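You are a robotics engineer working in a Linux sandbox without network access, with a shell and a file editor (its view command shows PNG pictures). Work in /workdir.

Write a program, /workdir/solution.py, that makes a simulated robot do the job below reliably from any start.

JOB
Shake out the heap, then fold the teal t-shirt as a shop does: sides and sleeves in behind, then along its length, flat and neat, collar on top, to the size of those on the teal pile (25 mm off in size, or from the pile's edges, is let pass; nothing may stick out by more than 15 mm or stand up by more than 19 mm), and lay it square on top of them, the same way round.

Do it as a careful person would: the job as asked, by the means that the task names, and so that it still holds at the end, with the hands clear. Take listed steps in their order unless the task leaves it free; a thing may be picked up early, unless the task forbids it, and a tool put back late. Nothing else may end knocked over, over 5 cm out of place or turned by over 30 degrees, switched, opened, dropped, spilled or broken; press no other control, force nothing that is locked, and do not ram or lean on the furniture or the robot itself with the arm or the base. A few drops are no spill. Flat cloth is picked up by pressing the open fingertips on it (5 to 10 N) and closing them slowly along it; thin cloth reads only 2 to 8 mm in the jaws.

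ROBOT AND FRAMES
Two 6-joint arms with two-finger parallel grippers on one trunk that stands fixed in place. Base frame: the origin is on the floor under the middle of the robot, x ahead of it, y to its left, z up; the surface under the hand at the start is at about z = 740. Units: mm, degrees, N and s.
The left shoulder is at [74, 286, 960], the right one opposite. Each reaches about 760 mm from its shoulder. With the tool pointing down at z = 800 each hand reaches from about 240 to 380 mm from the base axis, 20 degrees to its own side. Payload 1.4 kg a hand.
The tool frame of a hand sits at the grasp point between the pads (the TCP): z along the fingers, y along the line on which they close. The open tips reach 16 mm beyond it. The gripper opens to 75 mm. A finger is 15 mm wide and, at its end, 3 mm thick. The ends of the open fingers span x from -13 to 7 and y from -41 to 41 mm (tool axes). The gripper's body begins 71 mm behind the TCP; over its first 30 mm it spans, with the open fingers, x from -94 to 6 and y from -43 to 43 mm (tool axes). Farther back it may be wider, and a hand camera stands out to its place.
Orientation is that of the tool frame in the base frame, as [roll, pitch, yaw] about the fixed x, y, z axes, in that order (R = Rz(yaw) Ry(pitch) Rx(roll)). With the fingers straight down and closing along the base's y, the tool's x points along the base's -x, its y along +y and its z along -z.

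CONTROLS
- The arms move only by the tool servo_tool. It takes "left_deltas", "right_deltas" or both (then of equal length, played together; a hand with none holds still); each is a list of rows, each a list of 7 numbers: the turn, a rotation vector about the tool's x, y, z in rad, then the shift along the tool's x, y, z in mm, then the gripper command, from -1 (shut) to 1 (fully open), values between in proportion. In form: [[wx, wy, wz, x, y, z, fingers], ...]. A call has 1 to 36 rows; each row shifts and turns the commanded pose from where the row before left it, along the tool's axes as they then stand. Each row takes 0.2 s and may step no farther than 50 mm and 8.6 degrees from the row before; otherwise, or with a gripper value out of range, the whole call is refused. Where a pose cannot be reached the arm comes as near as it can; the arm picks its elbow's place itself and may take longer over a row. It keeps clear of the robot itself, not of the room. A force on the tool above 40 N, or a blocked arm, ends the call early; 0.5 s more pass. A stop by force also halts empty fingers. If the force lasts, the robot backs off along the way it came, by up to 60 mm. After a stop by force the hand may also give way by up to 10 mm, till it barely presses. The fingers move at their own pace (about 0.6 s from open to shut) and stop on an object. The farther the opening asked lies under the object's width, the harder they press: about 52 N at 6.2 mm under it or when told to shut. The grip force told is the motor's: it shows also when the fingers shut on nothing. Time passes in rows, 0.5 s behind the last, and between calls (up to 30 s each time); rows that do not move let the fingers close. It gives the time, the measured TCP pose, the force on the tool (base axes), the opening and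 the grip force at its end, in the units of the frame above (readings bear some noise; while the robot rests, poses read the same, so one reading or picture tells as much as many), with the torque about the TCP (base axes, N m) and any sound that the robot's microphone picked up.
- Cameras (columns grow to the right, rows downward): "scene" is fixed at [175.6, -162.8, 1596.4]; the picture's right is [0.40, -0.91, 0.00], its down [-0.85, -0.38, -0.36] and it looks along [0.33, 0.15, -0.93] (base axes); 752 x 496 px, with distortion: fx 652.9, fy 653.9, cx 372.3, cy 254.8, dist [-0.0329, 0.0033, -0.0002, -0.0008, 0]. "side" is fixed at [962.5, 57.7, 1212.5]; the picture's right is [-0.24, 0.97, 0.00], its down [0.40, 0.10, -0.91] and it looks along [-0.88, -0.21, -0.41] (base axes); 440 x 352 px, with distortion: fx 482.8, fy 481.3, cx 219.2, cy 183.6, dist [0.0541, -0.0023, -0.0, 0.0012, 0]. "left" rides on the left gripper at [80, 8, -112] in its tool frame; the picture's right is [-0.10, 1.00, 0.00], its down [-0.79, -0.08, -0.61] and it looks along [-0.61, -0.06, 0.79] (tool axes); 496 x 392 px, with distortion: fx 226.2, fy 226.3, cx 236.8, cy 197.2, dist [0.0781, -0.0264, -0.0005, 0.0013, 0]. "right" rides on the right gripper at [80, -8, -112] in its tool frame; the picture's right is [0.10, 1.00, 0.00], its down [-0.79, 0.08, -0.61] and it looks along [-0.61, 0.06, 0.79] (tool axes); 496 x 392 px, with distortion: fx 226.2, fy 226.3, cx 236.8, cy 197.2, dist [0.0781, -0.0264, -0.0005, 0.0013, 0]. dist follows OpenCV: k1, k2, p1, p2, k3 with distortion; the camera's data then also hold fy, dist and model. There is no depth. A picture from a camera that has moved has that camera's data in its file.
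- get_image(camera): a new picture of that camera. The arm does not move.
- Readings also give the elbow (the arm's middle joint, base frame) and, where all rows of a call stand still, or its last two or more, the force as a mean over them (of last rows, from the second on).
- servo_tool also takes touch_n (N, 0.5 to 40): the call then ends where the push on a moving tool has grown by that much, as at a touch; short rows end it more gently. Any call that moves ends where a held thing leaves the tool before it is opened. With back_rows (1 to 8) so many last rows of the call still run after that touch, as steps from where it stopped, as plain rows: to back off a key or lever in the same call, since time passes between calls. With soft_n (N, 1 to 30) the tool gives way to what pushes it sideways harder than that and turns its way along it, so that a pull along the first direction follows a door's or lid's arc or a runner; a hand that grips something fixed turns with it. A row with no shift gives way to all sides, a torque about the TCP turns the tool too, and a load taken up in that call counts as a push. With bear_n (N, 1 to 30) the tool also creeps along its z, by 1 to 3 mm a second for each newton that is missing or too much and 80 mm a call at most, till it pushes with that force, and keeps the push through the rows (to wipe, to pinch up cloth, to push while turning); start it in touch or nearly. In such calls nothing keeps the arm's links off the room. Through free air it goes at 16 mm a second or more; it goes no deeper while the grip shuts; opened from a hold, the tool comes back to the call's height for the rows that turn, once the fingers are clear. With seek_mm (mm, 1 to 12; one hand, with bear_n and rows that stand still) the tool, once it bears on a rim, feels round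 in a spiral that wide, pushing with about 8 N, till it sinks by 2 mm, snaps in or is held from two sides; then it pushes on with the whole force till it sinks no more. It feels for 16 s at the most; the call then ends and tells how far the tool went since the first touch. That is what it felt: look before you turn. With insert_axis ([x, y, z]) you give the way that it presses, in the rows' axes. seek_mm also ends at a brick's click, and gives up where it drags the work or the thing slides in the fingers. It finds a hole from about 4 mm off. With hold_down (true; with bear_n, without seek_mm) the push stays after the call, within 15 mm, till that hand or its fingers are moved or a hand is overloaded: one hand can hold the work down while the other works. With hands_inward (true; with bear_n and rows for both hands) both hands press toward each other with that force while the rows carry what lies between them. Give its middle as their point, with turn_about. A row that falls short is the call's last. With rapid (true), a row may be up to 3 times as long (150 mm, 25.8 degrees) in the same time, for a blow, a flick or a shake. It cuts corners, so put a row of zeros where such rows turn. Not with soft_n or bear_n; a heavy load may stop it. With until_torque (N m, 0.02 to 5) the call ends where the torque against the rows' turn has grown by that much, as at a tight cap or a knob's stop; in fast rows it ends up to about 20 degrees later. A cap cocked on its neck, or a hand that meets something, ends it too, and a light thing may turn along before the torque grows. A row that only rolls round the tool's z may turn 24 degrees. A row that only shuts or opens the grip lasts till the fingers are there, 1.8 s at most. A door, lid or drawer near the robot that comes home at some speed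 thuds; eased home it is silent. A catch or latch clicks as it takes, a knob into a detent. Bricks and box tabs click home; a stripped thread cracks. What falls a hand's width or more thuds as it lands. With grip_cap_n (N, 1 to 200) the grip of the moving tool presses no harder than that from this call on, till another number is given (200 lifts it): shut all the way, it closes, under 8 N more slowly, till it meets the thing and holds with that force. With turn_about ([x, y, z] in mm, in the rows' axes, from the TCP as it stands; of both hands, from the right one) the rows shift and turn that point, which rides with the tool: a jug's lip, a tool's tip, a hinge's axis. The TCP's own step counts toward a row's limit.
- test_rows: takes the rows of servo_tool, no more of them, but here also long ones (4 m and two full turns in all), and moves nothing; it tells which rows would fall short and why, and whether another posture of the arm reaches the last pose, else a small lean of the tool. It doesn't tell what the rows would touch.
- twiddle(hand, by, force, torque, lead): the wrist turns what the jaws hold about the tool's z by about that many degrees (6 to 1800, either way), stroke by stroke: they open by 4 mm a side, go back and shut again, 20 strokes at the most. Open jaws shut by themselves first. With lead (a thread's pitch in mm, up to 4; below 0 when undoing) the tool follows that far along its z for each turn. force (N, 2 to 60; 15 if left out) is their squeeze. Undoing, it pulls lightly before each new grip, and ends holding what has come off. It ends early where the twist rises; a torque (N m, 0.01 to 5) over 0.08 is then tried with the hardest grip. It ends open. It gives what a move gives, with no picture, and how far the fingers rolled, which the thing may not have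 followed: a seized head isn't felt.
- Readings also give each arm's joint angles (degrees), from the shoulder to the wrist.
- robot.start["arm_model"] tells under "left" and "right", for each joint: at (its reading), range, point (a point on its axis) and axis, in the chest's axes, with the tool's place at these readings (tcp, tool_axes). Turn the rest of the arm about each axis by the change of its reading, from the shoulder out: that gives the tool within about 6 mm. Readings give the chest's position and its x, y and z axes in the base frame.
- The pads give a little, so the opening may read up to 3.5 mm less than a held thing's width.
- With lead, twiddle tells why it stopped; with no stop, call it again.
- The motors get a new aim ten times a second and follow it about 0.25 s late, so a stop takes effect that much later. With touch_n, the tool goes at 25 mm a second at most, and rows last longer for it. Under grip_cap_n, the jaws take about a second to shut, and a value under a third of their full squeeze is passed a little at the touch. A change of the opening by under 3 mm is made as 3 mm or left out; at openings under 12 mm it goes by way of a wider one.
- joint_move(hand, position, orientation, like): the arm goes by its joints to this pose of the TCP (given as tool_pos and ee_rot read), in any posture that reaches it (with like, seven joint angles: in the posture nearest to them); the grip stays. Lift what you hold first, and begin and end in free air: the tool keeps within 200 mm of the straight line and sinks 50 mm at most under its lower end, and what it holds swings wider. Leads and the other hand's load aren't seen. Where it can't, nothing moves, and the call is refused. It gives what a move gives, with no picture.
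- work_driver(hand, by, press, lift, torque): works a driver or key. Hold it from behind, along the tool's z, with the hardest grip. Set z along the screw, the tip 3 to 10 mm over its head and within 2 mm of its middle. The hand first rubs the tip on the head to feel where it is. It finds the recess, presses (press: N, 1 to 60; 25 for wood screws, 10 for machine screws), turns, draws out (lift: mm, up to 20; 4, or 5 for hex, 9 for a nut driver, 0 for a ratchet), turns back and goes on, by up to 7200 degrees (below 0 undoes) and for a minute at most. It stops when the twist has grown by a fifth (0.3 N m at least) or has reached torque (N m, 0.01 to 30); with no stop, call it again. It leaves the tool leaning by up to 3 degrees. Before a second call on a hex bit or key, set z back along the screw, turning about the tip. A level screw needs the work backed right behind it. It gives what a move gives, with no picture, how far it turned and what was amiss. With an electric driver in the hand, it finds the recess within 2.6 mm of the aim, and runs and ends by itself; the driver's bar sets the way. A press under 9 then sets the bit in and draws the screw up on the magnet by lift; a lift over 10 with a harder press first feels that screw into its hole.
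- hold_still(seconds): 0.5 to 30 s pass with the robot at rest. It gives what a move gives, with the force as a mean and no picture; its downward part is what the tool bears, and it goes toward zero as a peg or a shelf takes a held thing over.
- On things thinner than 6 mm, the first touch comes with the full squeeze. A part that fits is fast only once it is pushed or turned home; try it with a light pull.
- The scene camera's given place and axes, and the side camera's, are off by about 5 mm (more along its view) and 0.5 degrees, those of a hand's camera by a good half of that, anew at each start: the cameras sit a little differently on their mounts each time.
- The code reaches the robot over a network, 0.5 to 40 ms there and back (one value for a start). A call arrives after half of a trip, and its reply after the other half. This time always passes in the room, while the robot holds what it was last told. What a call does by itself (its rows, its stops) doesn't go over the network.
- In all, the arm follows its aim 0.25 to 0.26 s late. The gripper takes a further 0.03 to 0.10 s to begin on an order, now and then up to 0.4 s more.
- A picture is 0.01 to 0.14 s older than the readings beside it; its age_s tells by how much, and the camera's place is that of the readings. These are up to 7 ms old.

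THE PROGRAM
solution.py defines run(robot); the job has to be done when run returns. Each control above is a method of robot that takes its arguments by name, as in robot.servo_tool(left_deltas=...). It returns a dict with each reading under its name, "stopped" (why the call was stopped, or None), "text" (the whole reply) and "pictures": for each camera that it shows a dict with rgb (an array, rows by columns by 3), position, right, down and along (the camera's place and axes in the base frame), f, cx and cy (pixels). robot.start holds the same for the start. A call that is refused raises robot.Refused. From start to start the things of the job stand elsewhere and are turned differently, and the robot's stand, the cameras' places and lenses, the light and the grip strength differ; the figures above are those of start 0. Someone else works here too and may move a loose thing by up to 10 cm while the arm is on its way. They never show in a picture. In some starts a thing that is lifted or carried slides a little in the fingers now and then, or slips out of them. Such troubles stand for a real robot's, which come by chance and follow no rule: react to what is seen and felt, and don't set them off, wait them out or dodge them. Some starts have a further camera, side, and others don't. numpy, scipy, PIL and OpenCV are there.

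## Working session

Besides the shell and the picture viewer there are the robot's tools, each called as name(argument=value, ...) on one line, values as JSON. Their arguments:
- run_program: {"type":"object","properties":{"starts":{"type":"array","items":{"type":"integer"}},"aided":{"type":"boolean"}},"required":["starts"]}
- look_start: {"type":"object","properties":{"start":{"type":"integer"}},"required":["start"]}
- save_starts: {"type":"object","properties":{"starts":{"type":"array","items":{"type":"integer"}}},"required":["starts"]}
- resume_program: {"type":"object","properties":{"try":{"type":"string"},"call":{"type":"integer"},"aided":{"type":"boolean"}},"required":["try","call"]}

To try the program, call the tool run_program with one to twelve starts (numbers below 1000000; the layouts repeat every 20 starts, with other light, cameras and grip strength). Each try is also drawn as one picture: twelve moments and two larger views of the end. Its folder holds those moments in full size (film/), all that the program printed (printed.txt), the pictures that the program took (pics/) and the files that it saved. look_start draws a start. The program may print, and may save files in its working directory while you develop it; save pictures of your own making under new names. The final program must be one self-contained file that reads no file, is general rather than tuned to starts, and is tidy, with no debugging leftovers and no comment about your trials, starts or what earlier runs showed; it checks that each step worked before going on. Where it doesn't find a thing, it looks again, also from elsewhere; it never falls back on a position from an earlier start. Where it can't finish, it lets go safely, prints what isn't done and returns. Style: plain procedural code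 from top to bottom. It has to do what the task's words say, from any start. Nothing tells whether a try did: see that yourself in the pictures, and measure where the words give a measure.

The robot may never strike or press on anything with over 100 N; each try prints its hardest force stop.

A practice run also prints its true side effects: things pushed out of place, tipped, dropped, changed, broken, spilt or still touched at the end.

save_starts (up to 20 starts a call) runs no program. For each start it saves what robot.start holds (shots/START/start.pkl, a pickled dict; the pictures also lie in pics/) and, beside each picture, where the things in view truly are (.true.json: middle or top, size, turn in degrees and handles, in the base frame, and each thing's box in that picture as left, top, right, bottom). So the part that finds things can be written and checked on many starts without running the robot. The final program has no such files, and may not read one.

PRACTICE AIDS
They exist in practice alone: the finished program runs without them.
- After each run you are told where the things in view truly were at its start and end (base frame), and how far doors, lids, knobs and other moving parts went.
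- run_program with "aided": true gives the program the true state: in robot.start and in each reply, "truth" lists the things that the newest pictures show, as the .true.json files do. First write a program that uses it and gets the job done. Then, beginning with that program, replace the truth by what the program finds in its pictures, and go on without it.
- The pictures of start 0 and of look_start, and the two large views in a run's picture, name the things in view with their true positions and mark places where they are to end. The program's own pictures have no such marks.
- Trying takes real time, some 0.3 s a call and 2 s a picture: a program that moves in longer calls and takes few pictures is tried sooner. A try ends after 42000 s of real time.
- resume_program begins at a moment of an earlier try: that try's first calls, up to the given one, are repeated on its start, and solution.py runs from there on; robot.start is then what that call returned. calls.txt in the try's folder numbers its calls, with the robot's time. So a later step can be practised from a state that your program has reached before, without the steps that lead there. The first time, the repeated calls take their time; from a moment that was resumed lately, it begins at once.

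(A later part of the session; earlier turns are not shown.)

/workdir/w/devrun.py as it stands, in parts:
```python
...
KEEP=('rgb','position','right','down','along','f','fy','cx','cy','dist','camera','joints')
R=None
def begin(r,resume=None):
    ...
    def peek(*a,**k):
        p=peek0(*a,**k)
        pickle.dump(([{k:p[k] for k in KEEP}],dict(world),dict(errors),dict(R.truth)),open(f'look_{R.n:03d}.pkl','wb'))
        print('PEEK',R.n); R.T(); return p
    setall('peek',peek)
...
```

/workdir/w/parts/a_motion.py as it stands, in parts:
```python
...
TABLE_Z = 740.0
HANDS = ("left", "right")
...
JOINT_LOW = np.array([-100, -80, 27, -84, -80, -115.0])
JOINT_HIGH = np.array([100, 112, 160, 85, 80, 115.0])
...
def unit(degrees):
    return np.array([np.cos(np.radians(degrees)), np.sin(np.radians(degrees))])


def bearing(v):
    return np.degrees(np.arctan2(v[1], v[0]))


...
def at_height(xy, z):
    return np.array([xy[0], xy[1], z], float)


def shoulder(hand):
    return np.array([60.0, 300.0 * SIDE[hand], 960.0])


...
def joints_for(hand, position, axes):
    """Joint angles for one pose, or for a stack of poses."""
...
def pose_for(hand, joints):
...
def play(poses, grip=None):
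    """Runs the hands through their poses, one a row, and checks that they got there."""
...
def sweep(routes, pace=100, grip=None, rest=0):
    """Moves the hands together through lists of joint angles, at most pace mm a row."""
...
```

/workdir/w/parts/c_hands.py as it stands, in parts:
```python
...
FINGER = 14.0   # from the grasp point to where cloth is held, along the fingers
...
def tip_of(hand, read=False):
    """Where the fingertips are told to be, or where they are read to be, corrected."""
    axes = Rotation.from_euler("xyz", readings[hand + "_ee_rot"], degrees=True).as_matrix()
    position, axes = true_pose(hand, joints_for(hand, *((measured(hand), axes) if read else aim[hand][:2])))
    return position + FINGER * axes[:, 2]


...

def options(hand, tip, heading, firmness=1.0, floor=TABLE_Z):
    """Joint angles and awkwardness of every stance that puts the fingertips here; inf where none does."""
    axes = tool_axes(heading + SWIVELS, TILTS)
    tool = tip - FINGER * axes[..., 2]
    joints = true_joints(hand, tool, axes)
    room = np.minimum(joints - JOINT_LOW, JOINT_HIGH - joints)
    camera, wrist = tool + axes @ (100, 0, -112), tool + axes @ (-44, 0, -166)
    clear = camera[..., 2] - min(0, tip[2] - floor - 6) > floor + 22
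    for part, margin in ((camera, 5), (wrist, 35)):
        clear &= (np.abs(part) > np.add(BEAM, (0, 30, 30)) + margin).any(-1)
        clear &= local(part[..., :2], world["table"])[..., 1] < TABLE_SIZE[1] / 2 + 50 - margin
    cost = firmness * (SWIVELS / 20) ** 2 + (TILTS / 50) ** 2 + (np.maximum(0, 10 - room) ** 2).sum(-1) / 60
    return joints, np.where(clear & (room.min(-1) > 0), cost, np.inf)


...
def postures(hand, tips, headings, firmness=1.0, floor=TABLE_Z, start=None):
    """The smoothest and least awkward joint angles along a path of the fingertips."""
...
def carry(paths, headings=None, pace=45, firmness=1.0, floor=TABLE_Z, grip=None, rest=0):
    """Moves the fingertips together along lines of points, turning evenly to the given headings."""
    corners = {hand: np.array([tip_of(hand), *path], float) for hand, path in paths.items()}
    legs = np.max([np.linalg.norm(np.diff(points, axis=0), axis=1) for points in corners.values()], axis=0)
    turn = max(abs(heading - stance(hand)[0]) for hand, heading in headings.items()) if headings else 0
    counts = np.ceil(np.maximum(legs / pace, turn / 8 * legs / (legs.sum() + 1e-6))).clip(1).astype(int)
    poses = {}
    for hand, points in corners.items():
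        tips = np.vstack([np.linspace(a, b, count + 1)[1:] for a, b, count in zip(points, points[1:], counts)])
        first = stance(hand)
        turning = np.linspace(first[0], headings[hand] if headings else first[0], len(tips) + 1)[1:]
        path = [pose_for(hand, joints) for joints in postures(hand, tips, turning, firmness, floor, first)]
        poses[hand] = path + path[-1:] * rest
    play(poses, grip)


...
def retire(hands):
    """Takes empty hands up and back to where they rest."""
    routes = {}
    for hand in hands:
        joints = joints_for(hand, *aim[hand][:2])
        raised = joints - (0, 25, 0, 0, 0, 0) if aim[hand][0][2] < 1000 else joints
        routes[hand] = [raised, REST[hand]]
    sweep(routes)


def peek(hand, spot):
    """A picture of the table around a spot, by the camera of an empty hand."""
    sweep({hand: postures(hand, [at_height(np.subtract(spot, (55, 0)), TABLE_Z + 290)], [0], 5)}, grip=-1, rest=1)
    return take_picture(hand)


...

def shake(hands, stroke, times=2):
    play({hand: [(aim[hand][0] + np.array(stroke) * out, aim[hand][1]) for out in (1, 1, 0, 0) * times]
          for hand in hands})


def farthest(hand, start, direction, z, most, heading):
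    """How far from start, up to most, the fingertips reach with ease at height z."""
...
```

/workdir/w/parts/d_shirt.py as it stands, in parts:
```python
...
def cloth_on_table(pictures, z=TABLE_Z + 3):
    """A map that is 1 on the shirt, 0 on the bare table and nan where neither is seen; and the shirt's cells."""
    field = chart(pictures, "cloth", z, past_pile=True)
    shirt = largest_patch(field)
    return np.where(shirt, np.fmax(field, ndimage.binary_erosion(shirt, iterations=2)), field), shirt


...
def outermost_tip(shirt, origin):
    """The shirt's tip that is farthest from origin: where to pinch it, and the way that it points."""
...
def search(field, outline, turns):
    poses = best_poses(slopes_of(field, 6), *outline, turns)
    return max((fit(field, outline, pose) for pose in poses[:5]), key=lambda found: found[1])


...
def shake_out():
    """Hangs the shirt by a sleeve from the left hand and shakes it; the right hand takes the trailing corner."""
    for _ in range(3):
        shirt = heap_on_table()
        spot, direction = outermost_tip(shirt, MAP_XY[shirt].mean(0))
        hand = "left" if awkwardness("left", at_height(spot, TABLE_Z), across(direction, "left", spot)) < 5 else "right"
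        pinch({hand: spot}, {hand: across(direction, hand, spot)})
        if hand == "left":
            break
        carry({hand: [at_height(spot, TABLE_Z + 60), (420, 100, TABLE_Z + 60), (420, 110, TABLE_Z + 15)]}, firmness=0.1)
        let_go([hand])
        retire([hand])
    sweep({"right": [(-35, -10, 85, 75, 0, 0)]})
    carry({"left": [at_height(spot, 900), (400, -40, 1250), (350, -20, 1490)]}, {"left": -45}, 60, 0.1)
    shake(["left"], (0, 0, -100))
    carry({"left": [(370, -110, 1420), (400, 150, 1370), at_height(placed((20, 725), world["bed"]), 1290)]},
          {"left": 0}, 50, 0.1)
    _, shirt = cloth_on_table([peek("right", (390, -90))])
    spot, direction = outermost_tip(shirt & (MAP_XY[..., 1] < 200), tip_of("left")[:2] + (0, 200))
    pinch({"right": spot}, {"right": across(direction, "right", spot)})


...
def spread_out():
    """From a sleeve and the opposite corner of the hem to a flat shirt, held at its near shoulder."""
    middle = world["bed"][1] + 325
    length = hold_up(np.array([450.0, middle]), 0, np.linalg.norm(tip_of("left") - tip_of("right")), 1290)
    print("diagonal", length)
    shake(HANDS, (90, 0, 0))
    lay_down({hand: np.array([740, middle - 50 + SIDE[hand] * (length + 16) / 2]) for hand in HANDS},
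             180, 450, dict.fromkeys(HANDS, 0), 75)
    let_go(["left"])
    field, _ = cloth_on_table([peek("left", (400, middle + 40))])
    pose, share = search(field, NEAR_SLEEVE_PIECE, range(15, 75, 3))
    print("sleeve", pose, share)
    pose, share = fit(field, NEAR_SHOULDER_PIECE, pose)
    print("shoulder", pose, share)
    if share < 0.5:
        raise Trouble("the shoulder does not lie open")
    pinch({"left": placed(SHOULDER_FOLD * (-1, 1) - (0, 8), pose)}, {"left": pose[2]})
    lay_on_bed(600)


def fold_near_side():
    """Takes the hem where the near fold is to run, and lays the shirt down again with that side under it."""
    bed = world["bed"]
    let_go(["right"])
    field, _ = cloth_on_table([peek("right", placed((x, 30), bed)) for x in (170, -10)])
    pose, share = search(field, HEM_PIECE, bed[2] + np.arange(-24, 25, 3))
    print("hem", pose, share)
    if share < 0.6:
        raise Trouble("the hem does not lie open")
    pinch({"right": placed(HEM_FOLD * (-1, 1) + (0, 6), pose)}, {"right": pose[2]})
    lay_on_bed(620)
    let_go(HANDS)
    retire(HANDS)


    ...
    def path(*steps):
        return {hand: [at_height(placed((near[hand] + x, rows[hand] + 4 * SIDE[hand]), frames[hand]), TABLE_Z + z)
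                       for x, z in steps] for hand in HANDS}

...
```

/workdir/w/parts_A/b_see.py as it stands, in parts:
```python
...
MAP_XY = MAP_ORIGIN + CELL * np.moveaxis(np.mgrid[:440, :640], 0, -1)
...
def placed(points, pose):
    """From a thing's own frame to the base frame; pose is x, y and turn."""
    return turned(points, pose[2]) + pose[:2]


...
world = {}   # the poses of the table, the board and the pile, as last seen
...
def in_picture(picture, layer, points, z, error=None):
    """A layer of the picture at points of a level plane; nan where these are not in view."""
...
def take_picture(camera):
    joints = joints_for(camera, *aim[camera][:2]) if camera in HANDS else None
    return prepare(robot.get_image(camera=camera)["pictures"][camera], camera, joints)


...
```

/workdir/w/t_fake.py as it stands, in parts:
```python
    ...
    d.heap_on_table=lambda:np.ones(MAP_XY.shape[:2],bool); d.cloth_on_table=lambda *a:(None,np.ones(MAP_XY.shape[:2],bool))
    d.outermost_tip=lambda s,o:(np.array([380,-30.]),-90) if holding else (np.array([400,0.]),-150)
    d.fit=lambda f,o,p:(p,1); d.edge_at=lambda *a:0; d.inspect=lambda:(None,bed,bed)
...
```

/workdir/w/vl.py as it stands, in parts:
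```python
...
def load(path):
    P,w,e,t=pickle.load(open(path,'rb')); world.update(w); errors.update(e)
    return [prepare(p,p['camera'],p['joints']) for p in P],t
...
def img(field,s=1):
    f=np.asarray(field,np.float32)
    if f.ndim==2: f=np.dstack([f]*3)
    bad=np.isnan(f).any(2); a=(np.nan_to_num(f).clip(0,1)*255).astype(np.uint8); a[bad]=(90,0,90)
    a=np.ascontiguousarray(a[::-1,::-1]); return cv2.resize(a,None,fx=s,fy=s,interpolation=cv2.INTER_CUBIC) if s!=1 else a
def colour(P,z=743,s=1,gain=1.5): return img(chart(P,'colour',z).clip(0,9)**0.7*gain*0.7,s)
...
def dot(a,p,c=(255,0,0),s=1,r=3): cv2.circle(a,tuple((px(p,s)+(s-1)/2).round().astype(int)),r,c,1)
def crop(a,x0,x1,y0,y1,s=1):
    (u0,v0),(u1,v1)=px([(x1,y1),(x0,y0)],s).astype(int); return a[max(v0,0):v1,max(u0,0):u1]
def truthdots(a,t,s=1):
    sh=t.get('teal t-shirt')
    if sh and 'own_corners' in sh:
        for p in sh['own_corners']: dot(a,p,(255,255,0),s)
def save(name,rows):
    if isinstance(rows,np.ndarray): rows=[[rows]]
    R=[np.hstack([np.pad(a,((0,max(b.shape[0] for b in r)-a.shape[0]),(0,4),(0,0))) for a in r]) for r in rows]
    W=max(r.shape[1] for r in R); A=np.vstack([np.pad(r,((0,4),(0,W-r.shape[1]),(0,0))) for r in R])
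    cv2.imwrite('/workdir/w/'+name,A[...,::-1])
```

View /workdir/runs/016_start20/film.png

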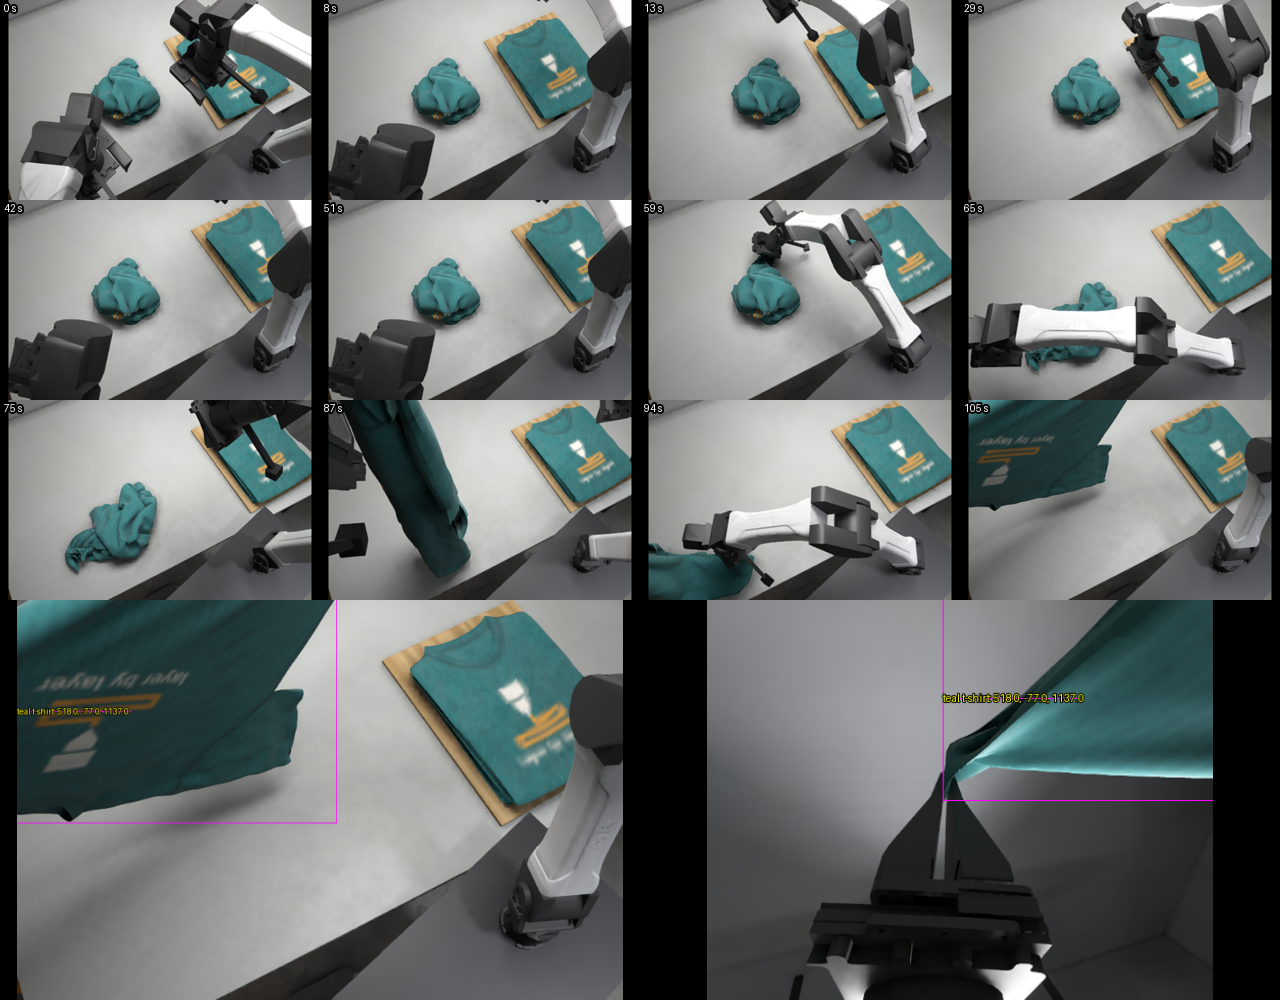

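```bash
cd /workdir/w; cat fake.py; cat > t6.py <<'EOF'
from vl import *
rows=[]
for s,n in ((20,68),(27,68),(32,64),(33,64)):
    P,t=load(f'../runs/016_start{s}/look_{n:03d}.pkl')
    a=colour(P,743,1,1.2); truthdots(a,t)
    rows.append([crop(a,100,900,-500,600),P[0]['rgb']])
save('o.png',[rows[0]+rows[1],rows[2]+rows[3]])
EOF
python3 t6.py; for r in 012_start27 013_start27 014_start27 015_start27 016_start27; do echo $r; grep -E "1[3-6]R +\|l 3.*,14[0-9][0-9] " ../runs/$r/log.txt | cut -c1-100; done; nproc; ps aux --sort=-%cpu | head -5
```

```text
"""a robot that just follows, to catch errors in the code"""
import sys,pickle,os; sys.path.insert(0,'/workdir/w'); sys.path.insert(0,'/workdir/w/parts')
from a_motion import *
import a_motion as c
class Fake:
    class Refused(Exception): pass
    def __init__(s,length=640):
        s.p={h:list(pose_for(h,REST[h]))+[1.] for h in HANDS}; s.t=0; s.start=s.rd(); s.L=length
    def rd(s):
        r={'stopped':None,'text':'','time_s':round(s.t,1)}
        P={h:s.p[h][0].copy() for h in HANDS}
        if len(holding)==2:
            d=P['left']-P['right']; n=np.linalg.norm(d)
            if n>s.L: P['left']-=d/n*(n-s.L)/2; P['right']+=d/n*(n-s.L)/2
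        for h in HANDS:
            r[h+'_tool_pos']=P[h]; r[h+'_ee_rot']=Rotation.from_matrix(s.p[h][1]).as_euler('xyz',degrees=True); r[h+'_grip_width']=max(2.5,37.5*(s.p[h][2]+1)); r[h+'_contact_force']=[0,0,0]
        return r
    def servo_tool(s,rapid=False,**k):
        for h in HANDS:
            for row in k.get(h+'_deltas',[]):
                assert np.linalg.norm(row[3:6])<(150 if rapid else 50) and np.degrees(np.linalg.norm(row[:3]))<(25.8 if rapid else 8.6),row
                p,A,g=s.p[h]; s.p[h]=[p+A@row[3:6],A@Rotation.from_rotvec(row[:3]).as_matrix(),row[6]]
        s.t+=.5+.2*len(k.get('left_deltas') or k.get('right_deltas')); return s.rd()
012_start27
013_start27
014_start27
015_start27
#64 93r 83.2s 15R  |l 349,-17,1479 e5,-2,-9 F-0,2,-3 w3.8
016_start27
#64 114r 83.3s 15R  |l 345,-19,1479 e3,-3,-8 F-1,2,-5 w3.6
2
USER       PID %CPU %MEM    VSZ   RSS TTY      STAT START   TIME COMMAND
root         1  0.3  0.3  64816 12976 ?        S<Ll 20:43   0:06 /process_api --firecracker-init --addr 0.0.0.0:2024 --max-ws-buffer-size 32768 --block-local-connections --log-vsock-port 5002 --control-vsock-port 5001 --listen-vsock-port 2024 --tcp-readiness-only --auth-required
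root       462  0.2  0.0      0     0 ?        I    20:43   0:03 [kdamond.0]
root        25  0.0  0.0      0     0 ?        I    20:43   0:00 [kworker/1:0-cgroup_pidlist_destroy]
```

View /workdir/w/o.png

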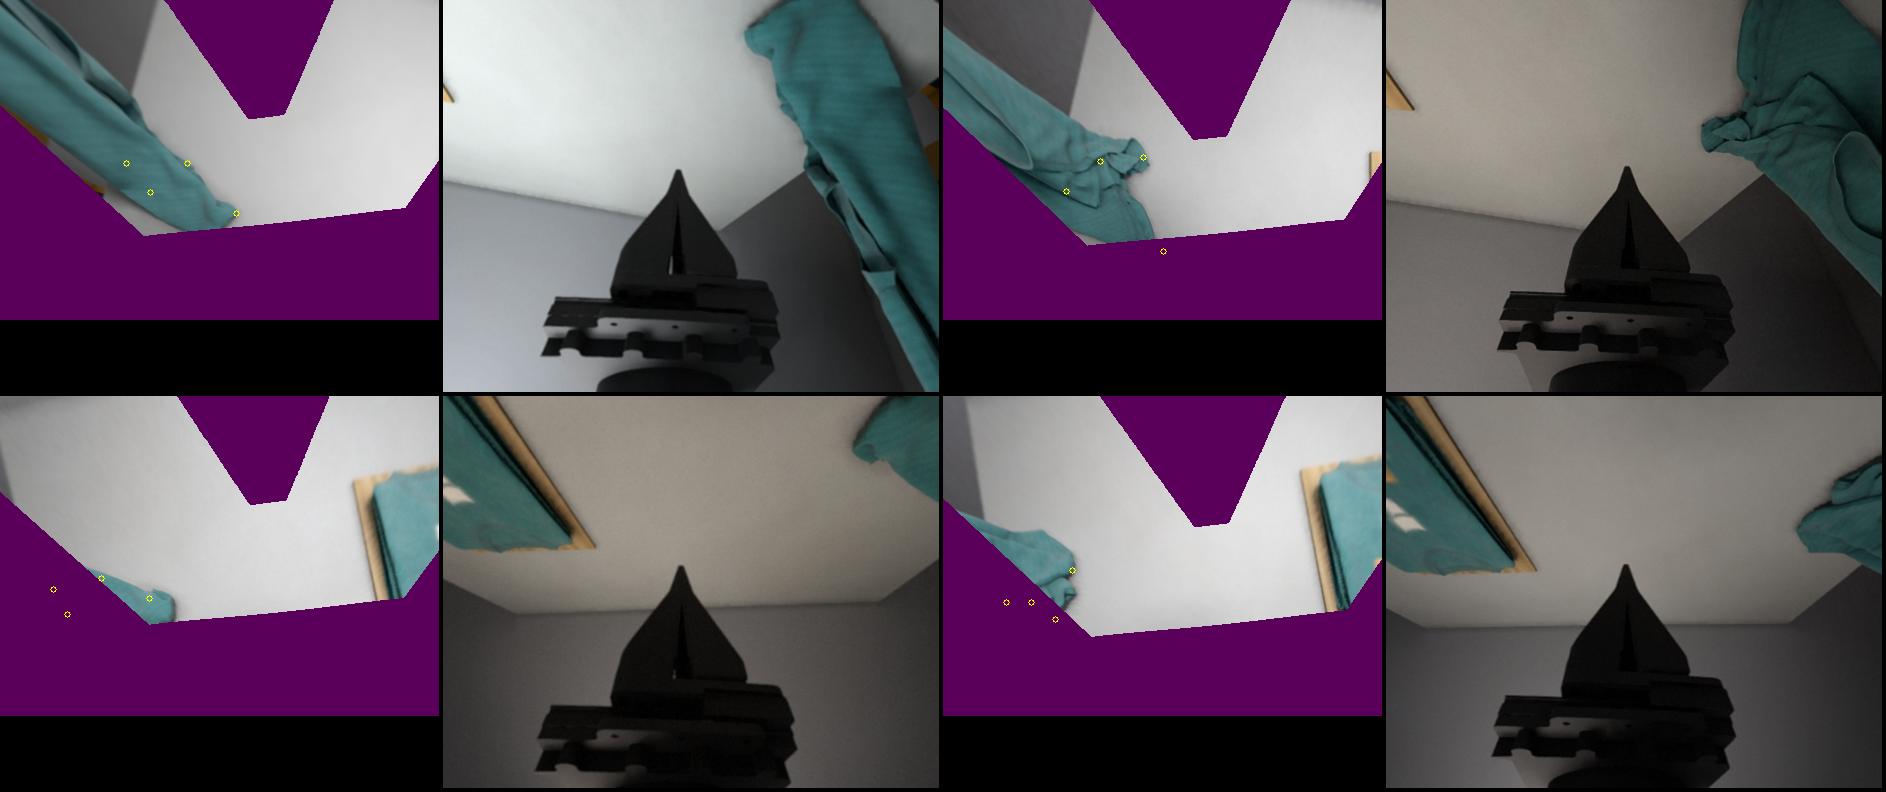

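View /workdir/runs/016_start33/film.png

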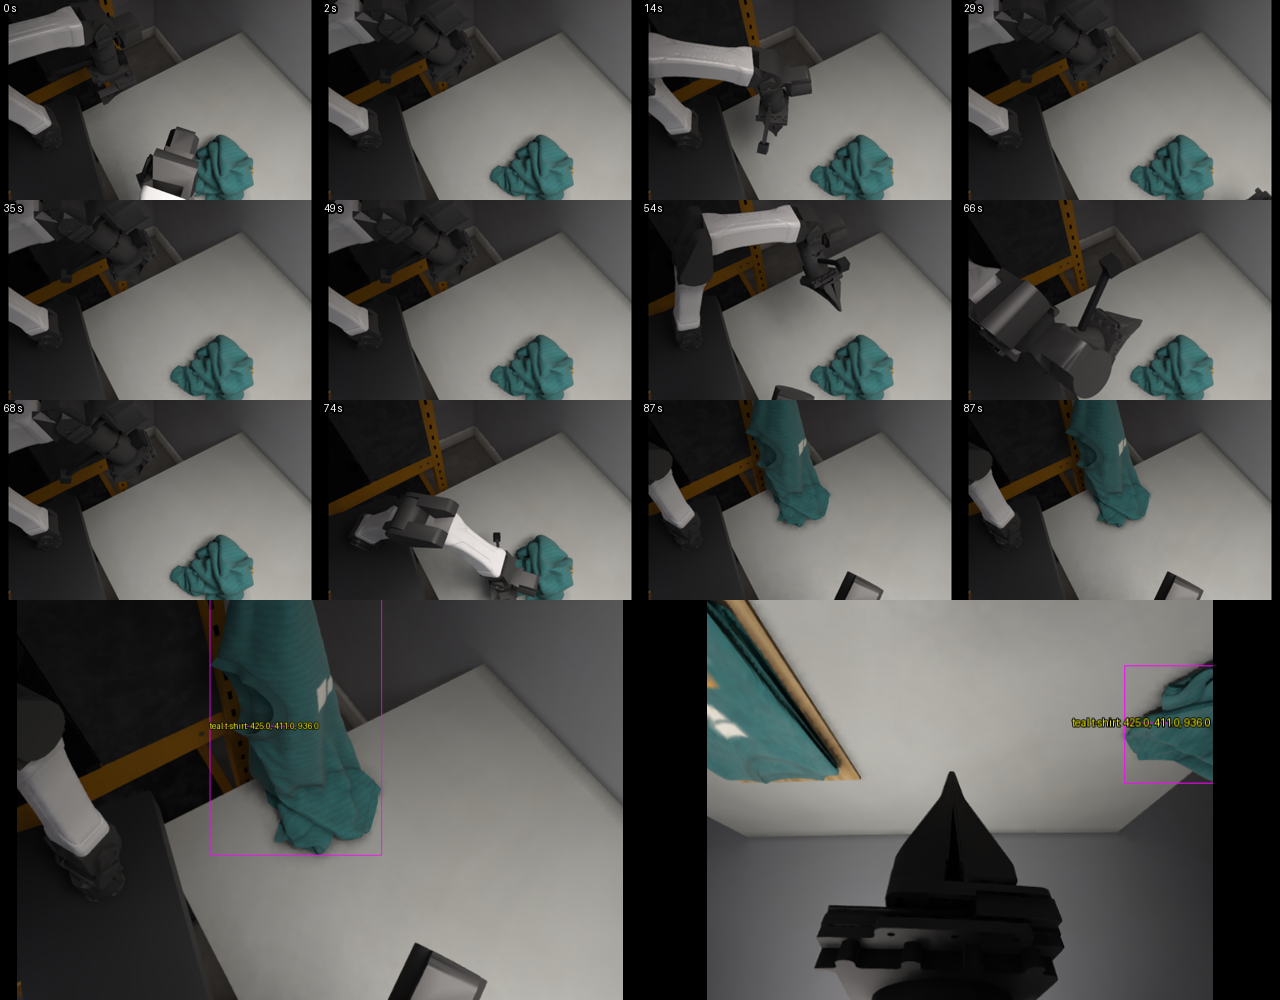

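```bash
cd /workdir/runs; for s in 20 27 32 33; do echo "=== $s"; sed -n '/MARK room/,$p' 015_start$s/log.txt | grep -E "^ +T|MARK|LOOK|diag|line|Trouble|R  \|l 3.*,14" | cut -c1-160; done; sed -n '/def shake_out/,/^def spread/p' ../w/parts_A/d_shirt.py; cat 016_start33/calls.txt | tail -8; ls 016_start33 016_start33/film
```

```text
=== 20
MARK room 34 16:42:19
    T [[482, -252, 744], [482, -144, 742], [599, -268, 752], [422, -211, 741]] neck [556, -61, 745] open 0.12 top 884.0
LOOK 41
    T [[482, -252, 744], [482, -144, 742], [599, -268, 752], [422, -211, 741]] neck [556, -61, 745] open 0.12 top 884.0
LOOK 57
    T [[497, -232, 743], [459, -118, 741], [425, 109, 764], [428, -204, 741]] neck [403, 45, 743] open 0.16 top 845.0
#64 90r 85.5s 15R  |l 350,-22,1471 e5,-6,-15 F-2,1,-4 w3.5
#65 53r 88.5s 8R  |l 349,-20,1478 e4,-4,-7 F0,1,-3 w3.5
LOOK 71
    T [[310, -26, 743], [413, 180, 761], [491, 301, 1134], [461, 57, 741]] neck [420, 267, 822] open 0.18 top 1148.0
MARK shaken 75 16:56:30
    T [[389, -3, 747], [415, 181, 761], [490, 301, 1134], [460, 58, 741]] neck [422, 268, 821] open 0.17 top 1148.0
diagonal 655.9827571424962
LOOK 93
    T [[368, -420, 741], [550, -225, 752], [261, 181, 678], [692, -264, 742]] neck [580, 89, 751] open 0.6 top 789.0
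  File "solution.py", line 11, in run
  File "/workdir/w/parts/d_shirt.py", line 180, in spread_out
  File "/workdir/w/parts/d_shirt.py", line 128, in lay_down
  File "/workdir/w/parts/c_hands.py", line 78, in carry
  File "/workdir/w/parts/a_motion.py", line 144, in play
    raise Trouble(reply["stopped"] or "an arm fell short of its aim")
a_motion.Trouble: an arm fell short of its aim
=== 27
MARK room 34 16:42:14
    T [[442, -245, 744], [436, -137, 742], [560, -254, 752], [381, -207, 741]] neck [505, -50, 745] open 0.12 top 884.0
LOOK 41
    T [[442, -245, 744], [436, -137, 742], [560, -254, 752], [381, -207, 741]] neck [505, -50, 745] open 0.12 top 884.0
LOOK 57
    T [[451, -239, 742], [430, -123, 742], [413, 96, 770], [385, -207, 741]] neck [389, 32, 744] open 0.15 top 850.0
#64 93r 83.2s 15R  |l 349,-17,1479 e5,-2,-9 F-0,2,-3 w3.8
#65 44r 86.1s 8R  |l 342,-15,1479 e-2,0,-9 F-0,2,-4 w3.8
LOOK 71
    T [[386, 54, 741], [326, 227, 742], [400, 303, 1124], [433, 51, 767]] neck [480, 340, 841] open 0.15 top 1153.0
MARK shaken 75 16:54:10
    T [[394, 52, 741], [324, 226, 742], [399, 303, 1124], [434, 46, 763]] neck [476, 336, 841] open 0.15 top 1153.0
diagonal 663.4514303180157
LOOK 93
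    T [[277, -433, 742], [611, -140, 742], [256, 237, 752], [320, -415, 762]] neck [414, -70, 746] open 0.43 top 797.0
MARK spread 104 17:06:27
    T [[226, -315, 743], [323, 39, 765], [570, 167, 754], [162, -294, 741]] neck [510, -192, 744] open 0.48 top 791.0
LOOK 111
    T [[226, -315, 743], [323, 39, 765], [570, 167, 754], [162, -294, 741]] neck [510, -192, 744] open 0.48 top 791.0
  File "solution.py", line 14, in run
  File "/workdir/w/parts/d_shirt.py", line 200, in turn_over
  File "/workdir/w/parts/c_hands.py", line 127, in pinch
    raise Trouble("the fingers did not pick up the cloth")
a_motion.Trouble: the fingers did not pick up the cloth
=== 32
MARK room 34 16:42:19
    T [[500, -40, 744], [448, 55, 742], [610, 3, 752], [428, -33, 741]] neck [472, 163, 745] open 0.12 top 884.0
LOOK 41
    T [[500, -40, 744], [448, 55, 742], [610, 3, 752], [428, -33, 741]] neck [472, 163, 745] open 0.12 top 884.0
#48 69r 66.5s 16R  |l 326,-19,1494 e1,-7,-10 F0,-0,-1 w3.6
#49 39r 69.5s 8R  |l 323,-16,1499 e-2,-4,-5 F1,0,-2 w3.6
LOOK 55
    T [[337, -81, 753], [316, 229, 745], [402, 409, 1140], [401, 154, 749]] neck [407, 417, 803] open 0.21 top 1147.0
MARK shaken 59 16:52:27
    T [[399, -63, 756], [325, 225, 746], [402, 408, 1140], [417, 155, 750]] neck [404, 418, 803] open 0.21 top 1147.0
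diagonal 547.6043357829174
LOOK 73
    T [[427, -339, 751], [547, -150, 747], [244, 268, 753], [671, -211, 743]] neck [522, 135, 742] open 0.56 top 795.0
MARK spread 84 17:05:01
    T [[378, -308, 742], [335, 41, 749], [576, 35, 741], [408, 147, 751]] neck [292, 221, 742] open 0.38 top 799.0
LOOK 91
    T [[378, -308, 742], [335, 41, 749], [576, 35, 741], [408, 147, 751]] neck [292, 221, 742] open 0.38 top 799.0
  File "solution.py", line 14, in run
  File "/workdir/w/parts/d_shirt.py", line 200, in turn_over
  File "/workdir/w/parts/c_hands.py", line 120, in pinch
  File "/workdir/w/parts/c_hands.py", line 83, in shift
  File "/workdir/w/parts/a_motion.py", line 144, in play
    raise Trouble(reply["stopped"] or "an arm fell short of its aim")
a_motion.Trouble: an arm fell short of its aim
=== 33
MARK room 70 16:43:10
    T [[502, 137, 744], [546, 39, 742], [388, 103, 752], [573, 125, 741]] neck [514, -67, 745] open 0.12 top 884.0
LOOK 77
    T [[502, 137, 744], [546, 39, 742], [388, 103, 752], [573, 125, 741]] neck [514, -67, 745] open 0.12 top 884.0
#84 60r 111.9s 16R  |l 361,-25,1468 e5,-6,-14 F-1,2,-6 w3.2
#85 37r 114.5s 8R  |l 357,-15,1481 e2,3,-0 F0,-1,1 w3.2
LOOK 91
    T [[434, -81, 742], [351, 227, 752], [400, 402, 1153], [380, 97, 741]] neck [348, 403, 787] open 0.24 top 1162.0
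MARK shaken 95 16:52:04
    T [[446, -56, 742], [351, 227, 752], [399, 402, 1152], [380, 97, 741]] neck [348, 402, 786] open 0.24 top 1162.0
diagonal 692.7026717587788
LOOK 111
    T [[258, -399, 747], [546, -110, 747], [263, 334, 748], [674, -165, 741]] neck [538, 181, 742] open 0.58 top 798.0
MARK spread 123 17:04:28
    T [[261, -235, 603], [261, 97, 765], [661, 198, 742], [394, 177, 747]] neck [295, 304, 742] open 0.46 top 773.0
LOOK 130
    T [[261, -235, 603], [261, 97, 765], [661, 198, 742], [394, 177, 747]] neck [295, 304, 742] open 0.46 top 773.0
  File "solution.py", line 14, in run
  File "/workdir/w/parts/d_shirt.py", line 200, in turn_over
  File "/workdir/w/parts/c_hands.py", line 127, in pinch
    raise Trouble("the fingers did not pick up the cloth")
a_motion.Trouble: the fingers did not pick up the cloth
def shake_out():
    """Hangs the shirt by a sleeve from the left hand and shakes it; the right hand takes the trailing corner."""
    for _ in range(3):
        shirt = heap_on_table()
        spot, direction = outermost_tip(shirt, MAP_XY[shirt].mean(0))
        hand = "left" if awkwardness("left", at_height(spot, TABLE_Z), across(direction, "left", spot)) < 5 else "right"
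        pinch({hand: spot}, {hand: across(direction, hand, spot)}, 0.4)
        if hand == "left":
            break
        carry({hand: [at_height(spot, TABLE_Z + 60), (420, 100, TABLE_Z + 60), (420, 110, TABLE_Z + 15)]}, firmness=0.1)
        let_go([hand])
        retire([hand])
    sweep({"right": [(-35, -10, 85, 75, 0, 0)]})
    carry({"left": [at_height(spot, 900), (400, -40, 1250), (350, -20, 1490)]}, {"left": -45}, 60, 0.1)
    shake(["left"], (0, 0, -100))
    carry({"left": [(380, 150, 1380), at_height(placed((20, 735), world["bed"]), 1130)]}, {"left": 0}, 50, 0.1)
    _, shirt = cloth_on_table(look(["right"]))
    spot, direction = outermost_tip(shirt & (MAP_XY[..., 1] < 250), tip_of("left")[:2])
    pinch({"right": spot}, {"right": across(direction, "right", spot)}, 0.4)


def spread_out():
57 72.7 s servo_tool
58 74.1 s servo_tool
59 75.0 s servo_tool
60 78.6 s servo_tool
61 81.1 s servo_tool
62 84.9 s servo_tool
63 86.8 s servo_tool
64 86.8 s get_image
016_start33:
cal.pkl
calls.txt
film
film.png
log.txt
look_009.pkl
look_034.pkl
look_046.pkl
look_053.pkl
look_064.pkl
pics
printed.txt
solution.py
state_cal.pkl
state_make_room.pkl

016_start33/film:
00_0s.png
01_2s.png
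02_14s.png
03_29s.png
04_35s.png
05_49s.png
06_54s.png
07_66s.png
08_68s.png
09_74s.png
10_87s.png
11_87s.png
```

```bash
cd /workdir/runs; python3 - <<'EOF'
import glob,re,collections
for f in sorted(glob.glob('*/log.txt')):
    last=None; R=S=0
    for l in open(f):
        m=re.match(r'#(\d+) (\d+)r ([\d.]+)s',l)
        if m:
            t=float(m[3]); r=float(m[2])
            if last is not None and t>last and r/(t-last)>3: R+=r; S+=t-last
            last=t
    if S>5: print(f,round(S),round(R/S,1))
EOF
which gcc cc g++ clang; python3 -c "import numba" ; python3 -c "import mujoco"; free -m; pip list 2>/dev/null | head -30
```

```text
009_start33/log.txt 6 16.9
011_start20/log.txt 22 11.9
011_start32/log.txt 8 8.3
011_start33/log.txt 41 8.9
015_start20/log.txt 90 16.6
015_start27/log.txt 81 17.5
015_start32/log.txt 86 16.3
015_start33/log.txt 79 17.0
016_start20/log.txt 39 17.7
016_start27/log.txt 44 18.1
016_start32/log.txt 28 20.1
016_start33/log.txt 16 19.9
               total        used        free      shared  buff/cache   available
Mem:            3984         359        3573          13         271        3624
Swap:              0           0           0which: no gcc in (/usr/local/sbin:/usr/local/bin:/usr/sbin:/usr/bin:/sbin:/bin)
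which: no cc in (/usr/local/sbin:/usr/local/bin:/usr/sbin:/usr/bin:/sbin:/bin)
which: no g++ in (/usr/local/sbin:/usr/local/bin:/usr/sbin:/usr/bin:/sbin:/bin)
which: no clang in (/usr/local/sbin:/usr/local/bin:/usr/sbin:/usr/bin:/sbin:/bin)
Traceback (most recent call last):
  File "<string>", line 1, in <module>
    import numba
ModuleNotFoundError: No module named 'numba'
```

```bash
cd /workdir/w; cat > t7.py <<'EOF'
from vl import *
P,t=load('../runs/016_start20/look_068.pkl'); p=P[0]
for h in HANDS: errors[h]=np.zeros(15)
def synth(hand,q):
    pos,A=pose_for(hand,q); s=SIDE[hand]
    return {**p,'camera':hand,'joints':np.array(q,float),'position':pos+A@(80,8*s,-112),'right':A@(-.1*s,1,0),'down':A@(-.79,-.08*s,-.61),'along':A@(-.61,-.06*s,.79)}
def pk(hand,spot,wrist,H=400):
    def miss(arm):
        position,axes=pose_for(hand,np.r_[arm,wrist]); return position+axes@(80,0,-112)-at_height(spot,TABLE_Z+H)
    r=least_squares(miss,REST[hand][:3],bounds=(JOINT_LOW[:3],JOINT_HIGH[:3])); return np.r_[r.x,wrist],r.cost
rows=[]
for wrist in ((82,-25,-110),(82,25,110),(82,-38,-110)):
  row=[]
  for hand,spot in (('right',(360,-20)),('right',(450,-330)),('left',(420,50)),('left',(420,-80))):
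    q,c=pk(hand,np.array(spot)-40*unit(bearing(spot-shoulder(hand)[:2])),wrist); pic=synth(hand,q); print(hand,spot,q,c,pose_for(hand,q)[0])
    a=img(in_picture(pic,'clear',MAP_XY,740)/60); dot(a,spot,r=80); dot(a,spot); dot(a,pose_for(hand,q)[0],(0,255,0)); row.append(crop(a,100,900,-700,400))
  rows.append(row)
save('o.png',rows)
EOF
python3 t7.py
```

```text
right (360, -20) [  63.4    8.9   95.5   82.   -25.  -110. ] 1.6155871338926322e-27 [ 293.3  -75.6 1010.6]
right (450, -330) [  17.1    4.6  100.3   82.   -25.  -110. ] 2.3989853351171695e-23 [ 362.8 -319.8 1011. ]
left (420, 50) [ -15.9   15.1   88.1   82.   -25.  -110. ] 6.462348535570529e-27 [ 355.   103.6 1009.8]
left (420, -80) [ -31.1   34.8   60.9   82.   -25.  -110. ] 4.6852026882886333e-26 [ 384.3  -21.8 1005.7]
right (360, -20) [ 22.7   8.9  95.5  82.   25.  110. ] 1.0349855076499675e-25 [ 300.   -82.7 1010.6]
right (450, -330) [-25.9   4.6 100.3  82.   25.  110. ] 8.077935669463161e-27 [ 362.3 -326.8 1011. ]
left (420, 50) [-53.7  15.1  88.1  82.   25.  110. ] 1.0380147335260162e-25 [ 347.1   92.2 1009.8]
left (420, -80) [-62.   34.8  60.9  82.   25.  110. ] 4.0490652543184094e-26 [ 363.8  -41.2 1005.7]
right (360, -20) [  62.8    9.9  100.1   82.   -38.  -110. ] 1.0996089930056728e-25 [ 314.4 -100.4 1014.1]
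right (450, -330) [  16.5    5.6  105.    82.   -38.  -110. ] 1.6155871338926322e-27 [ 359.3 -352.2 1014.6]
left (420, 50) [ -16.4   16.1   92.6   82.   -38.  -110. ] 1.0097419586828951e-28 [ 334.6   78.2 1012.9]
left (420, -80) [ -31.5   35.9   65.    82.   -38.  -110. ] 2.5849394142282115e-26 [ 358.4  -41.5 1007. ]
```

View /workdir/w/o.png

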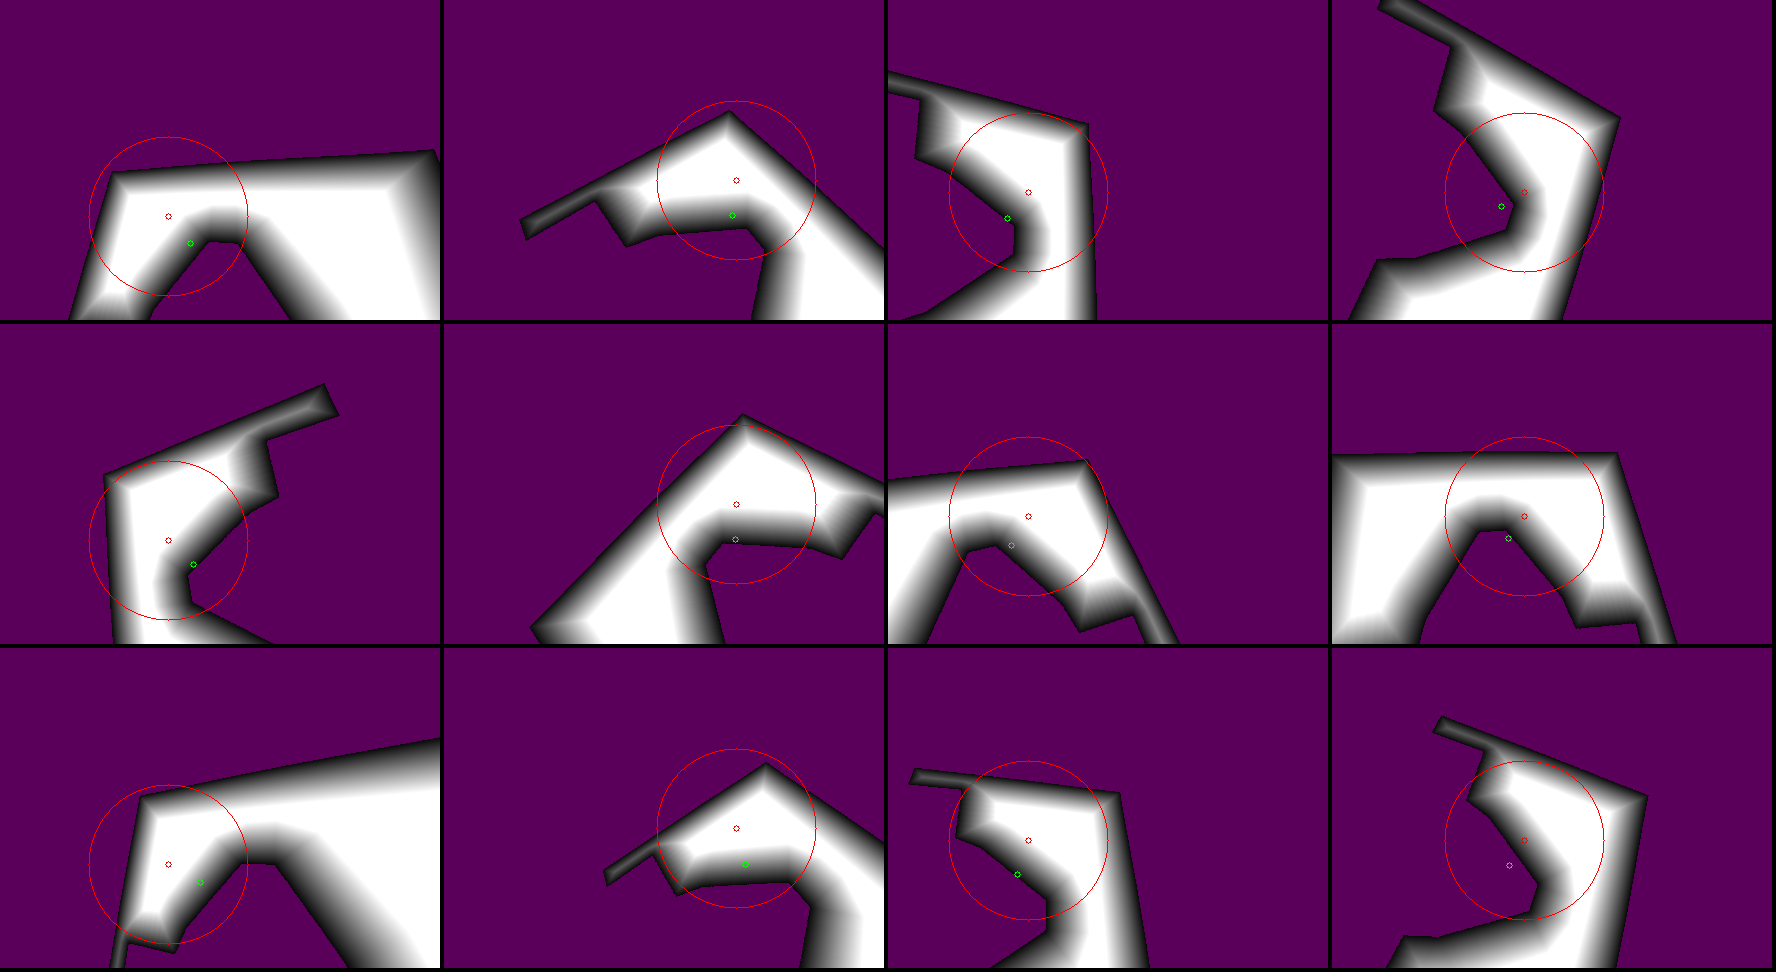

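```bash
cd /workdir/w; python3 - <<'EOF'
import re
def sub(f,a,b,n=1):
    s=open(f).read(); assert s.count(a)>=1,(f,a); open(f,'w').write(s.replace(a,b) if n==0 else s.replace(a,b,n))
c='parts/c_hands.py'; d='parts/d_shirt.py'
sub(c,'def options(hand, tip, heading, firmness=1.0, floor=TABLE_Z):','def options(hand, tip, heading, firmness=1.0, floor=TABLE_Z, finger=FINGER):')
sub(c,'tool = tip - FINGER * axes[..., 2]','tool = tip - finger * axes[..., 2]')
sub(c,'''    poses = {}
    for hand, points in corners.items():''','''    routes = {}
    for hand, points in corners.items():''')
sub(c,'''        path = [pose_for(hand, joints) for joints in postures(hand, tips, turning, firmness, floor, first)]
        poses[hand] = path + path[-1:] * rest
    play(poses, grip)''','''        routes[hand] = postures(hand, tips, turning, firmness, floor, first)
    sweep(routes, 140, grip, rest)''')
s=open(c).read()
s=re.sub(r'def peek\(hand, spot\):.*?\n\n\n','''def peek(hand, spot, offsets=(-90, 90)):
    """Pictures of the table before and behind a spot, by the camera of an empty hand."""
    pictures = []
    for offset in offsets:
        joints, cost = options(hand, at_height(np.add(spot, (offset, 0)), TABLE_Z), 0, 3, finger=320)
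        sweep({hand: [joints[np.unravel_index(cost.argmin(), cost.shape)]]}, grip=-1, rest=1)
        pictures.append(take_picture(hand))
    return pictures


''',s,flags=re.S)
s=re.sub(r'def shake\(hands.*?\n\n\n','''def shake(hands, stroke, times=2):
    carry({hand: [tip_of(hand) + np.array(stroke) * out for out in (1, 1, 0, 0) * times] for hand in hands},
          pace=140, firmness=0.3)


''',s,flags=re.S)
open(c,'w').write(s)
sub(d,'''(400, -40, 1250), (350, -20, 1490)]}, {"left": -45}, 60, 0.1)''','''(400, -60, 1250), (360, -50, 1490)]}, {"left": -45}, 60, 0.1)''')
sub(d,'''    carry({"left": [(370, -110, 1420), (400, 150, 1370), at_height(placed((20, 725), world["bed"]), 1290)]},
          {"left": 0}, 50, 0.1)
    _, shirt = cloth_on_table([peek("right", (390, -90))])
    spot, direction = outermost_tip(shirt & (MAP_XY[..., 1] < 200), tip_of("left")[:2] + (0, 200))''',
'''    carry({"left": [(390, 130, 1410), (430, 290, 1260)]}, {"left": 0}, 40, 0.1)
    _, shirt = cloth_on_table(peek("right", (380, -70)))
    spot, direction = outermost_tip(shirt & (MAP_XY[..., 1] < 200), (430, 490))''')
sub(d,'shake(HANDS, (90, 0, 0))','shake(HANDS, (-80, 0, 0))')
sub(d,'cloth_on_table([peek("left", (400, middle + 40))])','cloth_on_table(peek("left", (400, middle + 40)))')
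sub(d,'cloth_on_table([peek("right", placed((x, 30), bed)) for x in (170, -10)])','cloth_on_table(peek("right", placed((80, 30), bed)))')
sub('devrun.py','''        p=peek0(*a,**k)
        pickle.dump(([{k:p[k] for k in KEEP}],''','''        P=peek0(*a,**k)
        pickle.dump(([{k:p[k] for k in KEEP} for p in P],''')
sub('devrun.py',"print('PEEK',R.n); R.T(); return p","print('PEEK',R.n); R.T(); return P")
sub('fake.py',"row[6]]\n","row[6]]\n                q=joints_for(h,*s.p[h][:2]); assert np.linalg.norm(pose_for(h,q)[0]-s.p[h][0])<.5 and (q>JOINT_LOW-4).all() and (q<JOINT_HIGH+4).all(),(h,q)\n")
sub('t_fake.py',"np.array([380,-30.])","np.array([380,-10.])")
EOF
cat > ed.py <<'EOF'
import re
def sub(f,a,b,n=1):
    s=open(f).read(); assert s.count(a)>=1,(f,a); open(f,'w').write(s.replace(a,b) if n==0 else s.replace(a,b,n))
def fn(f,name,text):
    s=open(f).read(); m=re.search(r'^def %s\(.*?(\n\n\n|\Z)'%name,s,flags=re.S|re.M); assert m,(f,name)
    open(f,'w').write(s[:m.start()]+(text.strip('\n')+('\n\n\n' if m.end()<len(s) else '\n') if text else '')+s[m.end():])
A,B,C,D=['/workdir/w/parts/'+n+'.py' for n in('a_motion','b_see','c_hands','d_shirt')]
EOF
python3 t_fake.py 20 27 32 33 2>&1 | tail -60
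```

```text
  bring_board 0.2 0 [ 403.2 -171.1   -8. ]
packet [520. 100.   0.] 1 [0, 0, 0, 0]
  stack 0.3 26 
== 27 [ 521.7 -416.4  -12. ] [ 385. -450.   -2.]
  make_room 0.0 0 [ 290.8 -663.5   -2. ]
  shake_out 0.1 21 [ 290.8 -663.5   -2. ]
diagonal 764.9392236675657
sleeve [ 949.9 -458.2   42. ] 1
shoulder [ 949.9 -458.2   42. ] 1
line 654.5110683279556
  spread_out 0.5 36 [ 290.8 -663.5   -2. ]
hem [ 385. -450.   -2.] 1
line 655.7221766983984
  fold_near_side 0.3 24 
near {'left': -143.0, 'right': -143.0}
  fold_far_side 0.2 15 
strip [ 385. -450.   -2.] 1 [(0, 0), (0, 0), (0, 0), (0, 0), (0, 0), (0, 0), (0, 0)] 0 0
  fold_length 0.3 28 
board goal [ 402.5 -272.1   -2. ]
  bring_board 0.0 0 [ 403.  -257.1   -2. ]
packet [520. 100.   0.] 1 [0, 0, 0, 0]
  stack 0.3 26 
== 32 [ 648.3 -148.8   14.1] [ 435. -270.    4.]
  make_room 0.0 0 [ 525.1 -479.2    4. ]
  shake_out 0.1 21 [ 525.1 -479.2    4. ]
diagonal 766.1901449462513
sleeve [ 949.9 -278.2   42. ] 1
shoulder [ 949.9 -278.2   42. ] 1
line 655.2106508983978
  spread_out 0.5 34 [ 525.1 -479.2    4. ]
hem [ 435. -270.    4.] 1
line 654.0176244998574
  fold_near_side 0.3 23 
near {'left': -143.0, 'right': -143.0}
  fold_far_side 0.2 15 
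strip [ 435. -270.    4.] 1 [(0, 0), (0, 0), (0, 0), (0, 0), (0, 0), (0, 0), (0, 0)] 0 0
  fold_length 0.3 29 
board goal [ 473.8 -234.5    4. ]
  bring_board 0.2 0 [ 472.8 -219.5    4. ]
packet [520. 100.   0.] 1 [0, 0, 0, 0]
  stack 0.3 26 
== 33 [ 645.7 -194.3    9.8] [ 420. -280.    3.]
  make_room 0.0 0 [ 550.8 -489.1    3. ]
  shake_out 0.1 21 [ 550.8 -489.1    3. ]
diagonal 767.8965573003195
sleeve [ 949.9 -288.2   42. ] 1
shoulder [ 949.9 -288.2   42. ] 1
line 660.3351332769694
  spread_out 0.5 35 [ 550.8 -489.1    3. ]
hem [ 420. -280.    3.] 1
line 659.183847213064
  fold_near_side 0.3 24 
near {'left': -143.0, 'right': -143.0}
  fold_far_side 0.2 15 
strip [ 420. -280.    3.] 1 [(0, 0), (0, 0), (0, 0), (0, 0), (0, 0), (0, 0), (0, 0)] 0 0
  fold_length 0.3 29 
board goal [ 454.2 -215.3    3. ]
  bring_board 0.2 0 [ 453.4 -200.3    3. ]
packet [520. 100.   0.] 1 [0, 0, 0, 0]
  stack 0.3 26 
```

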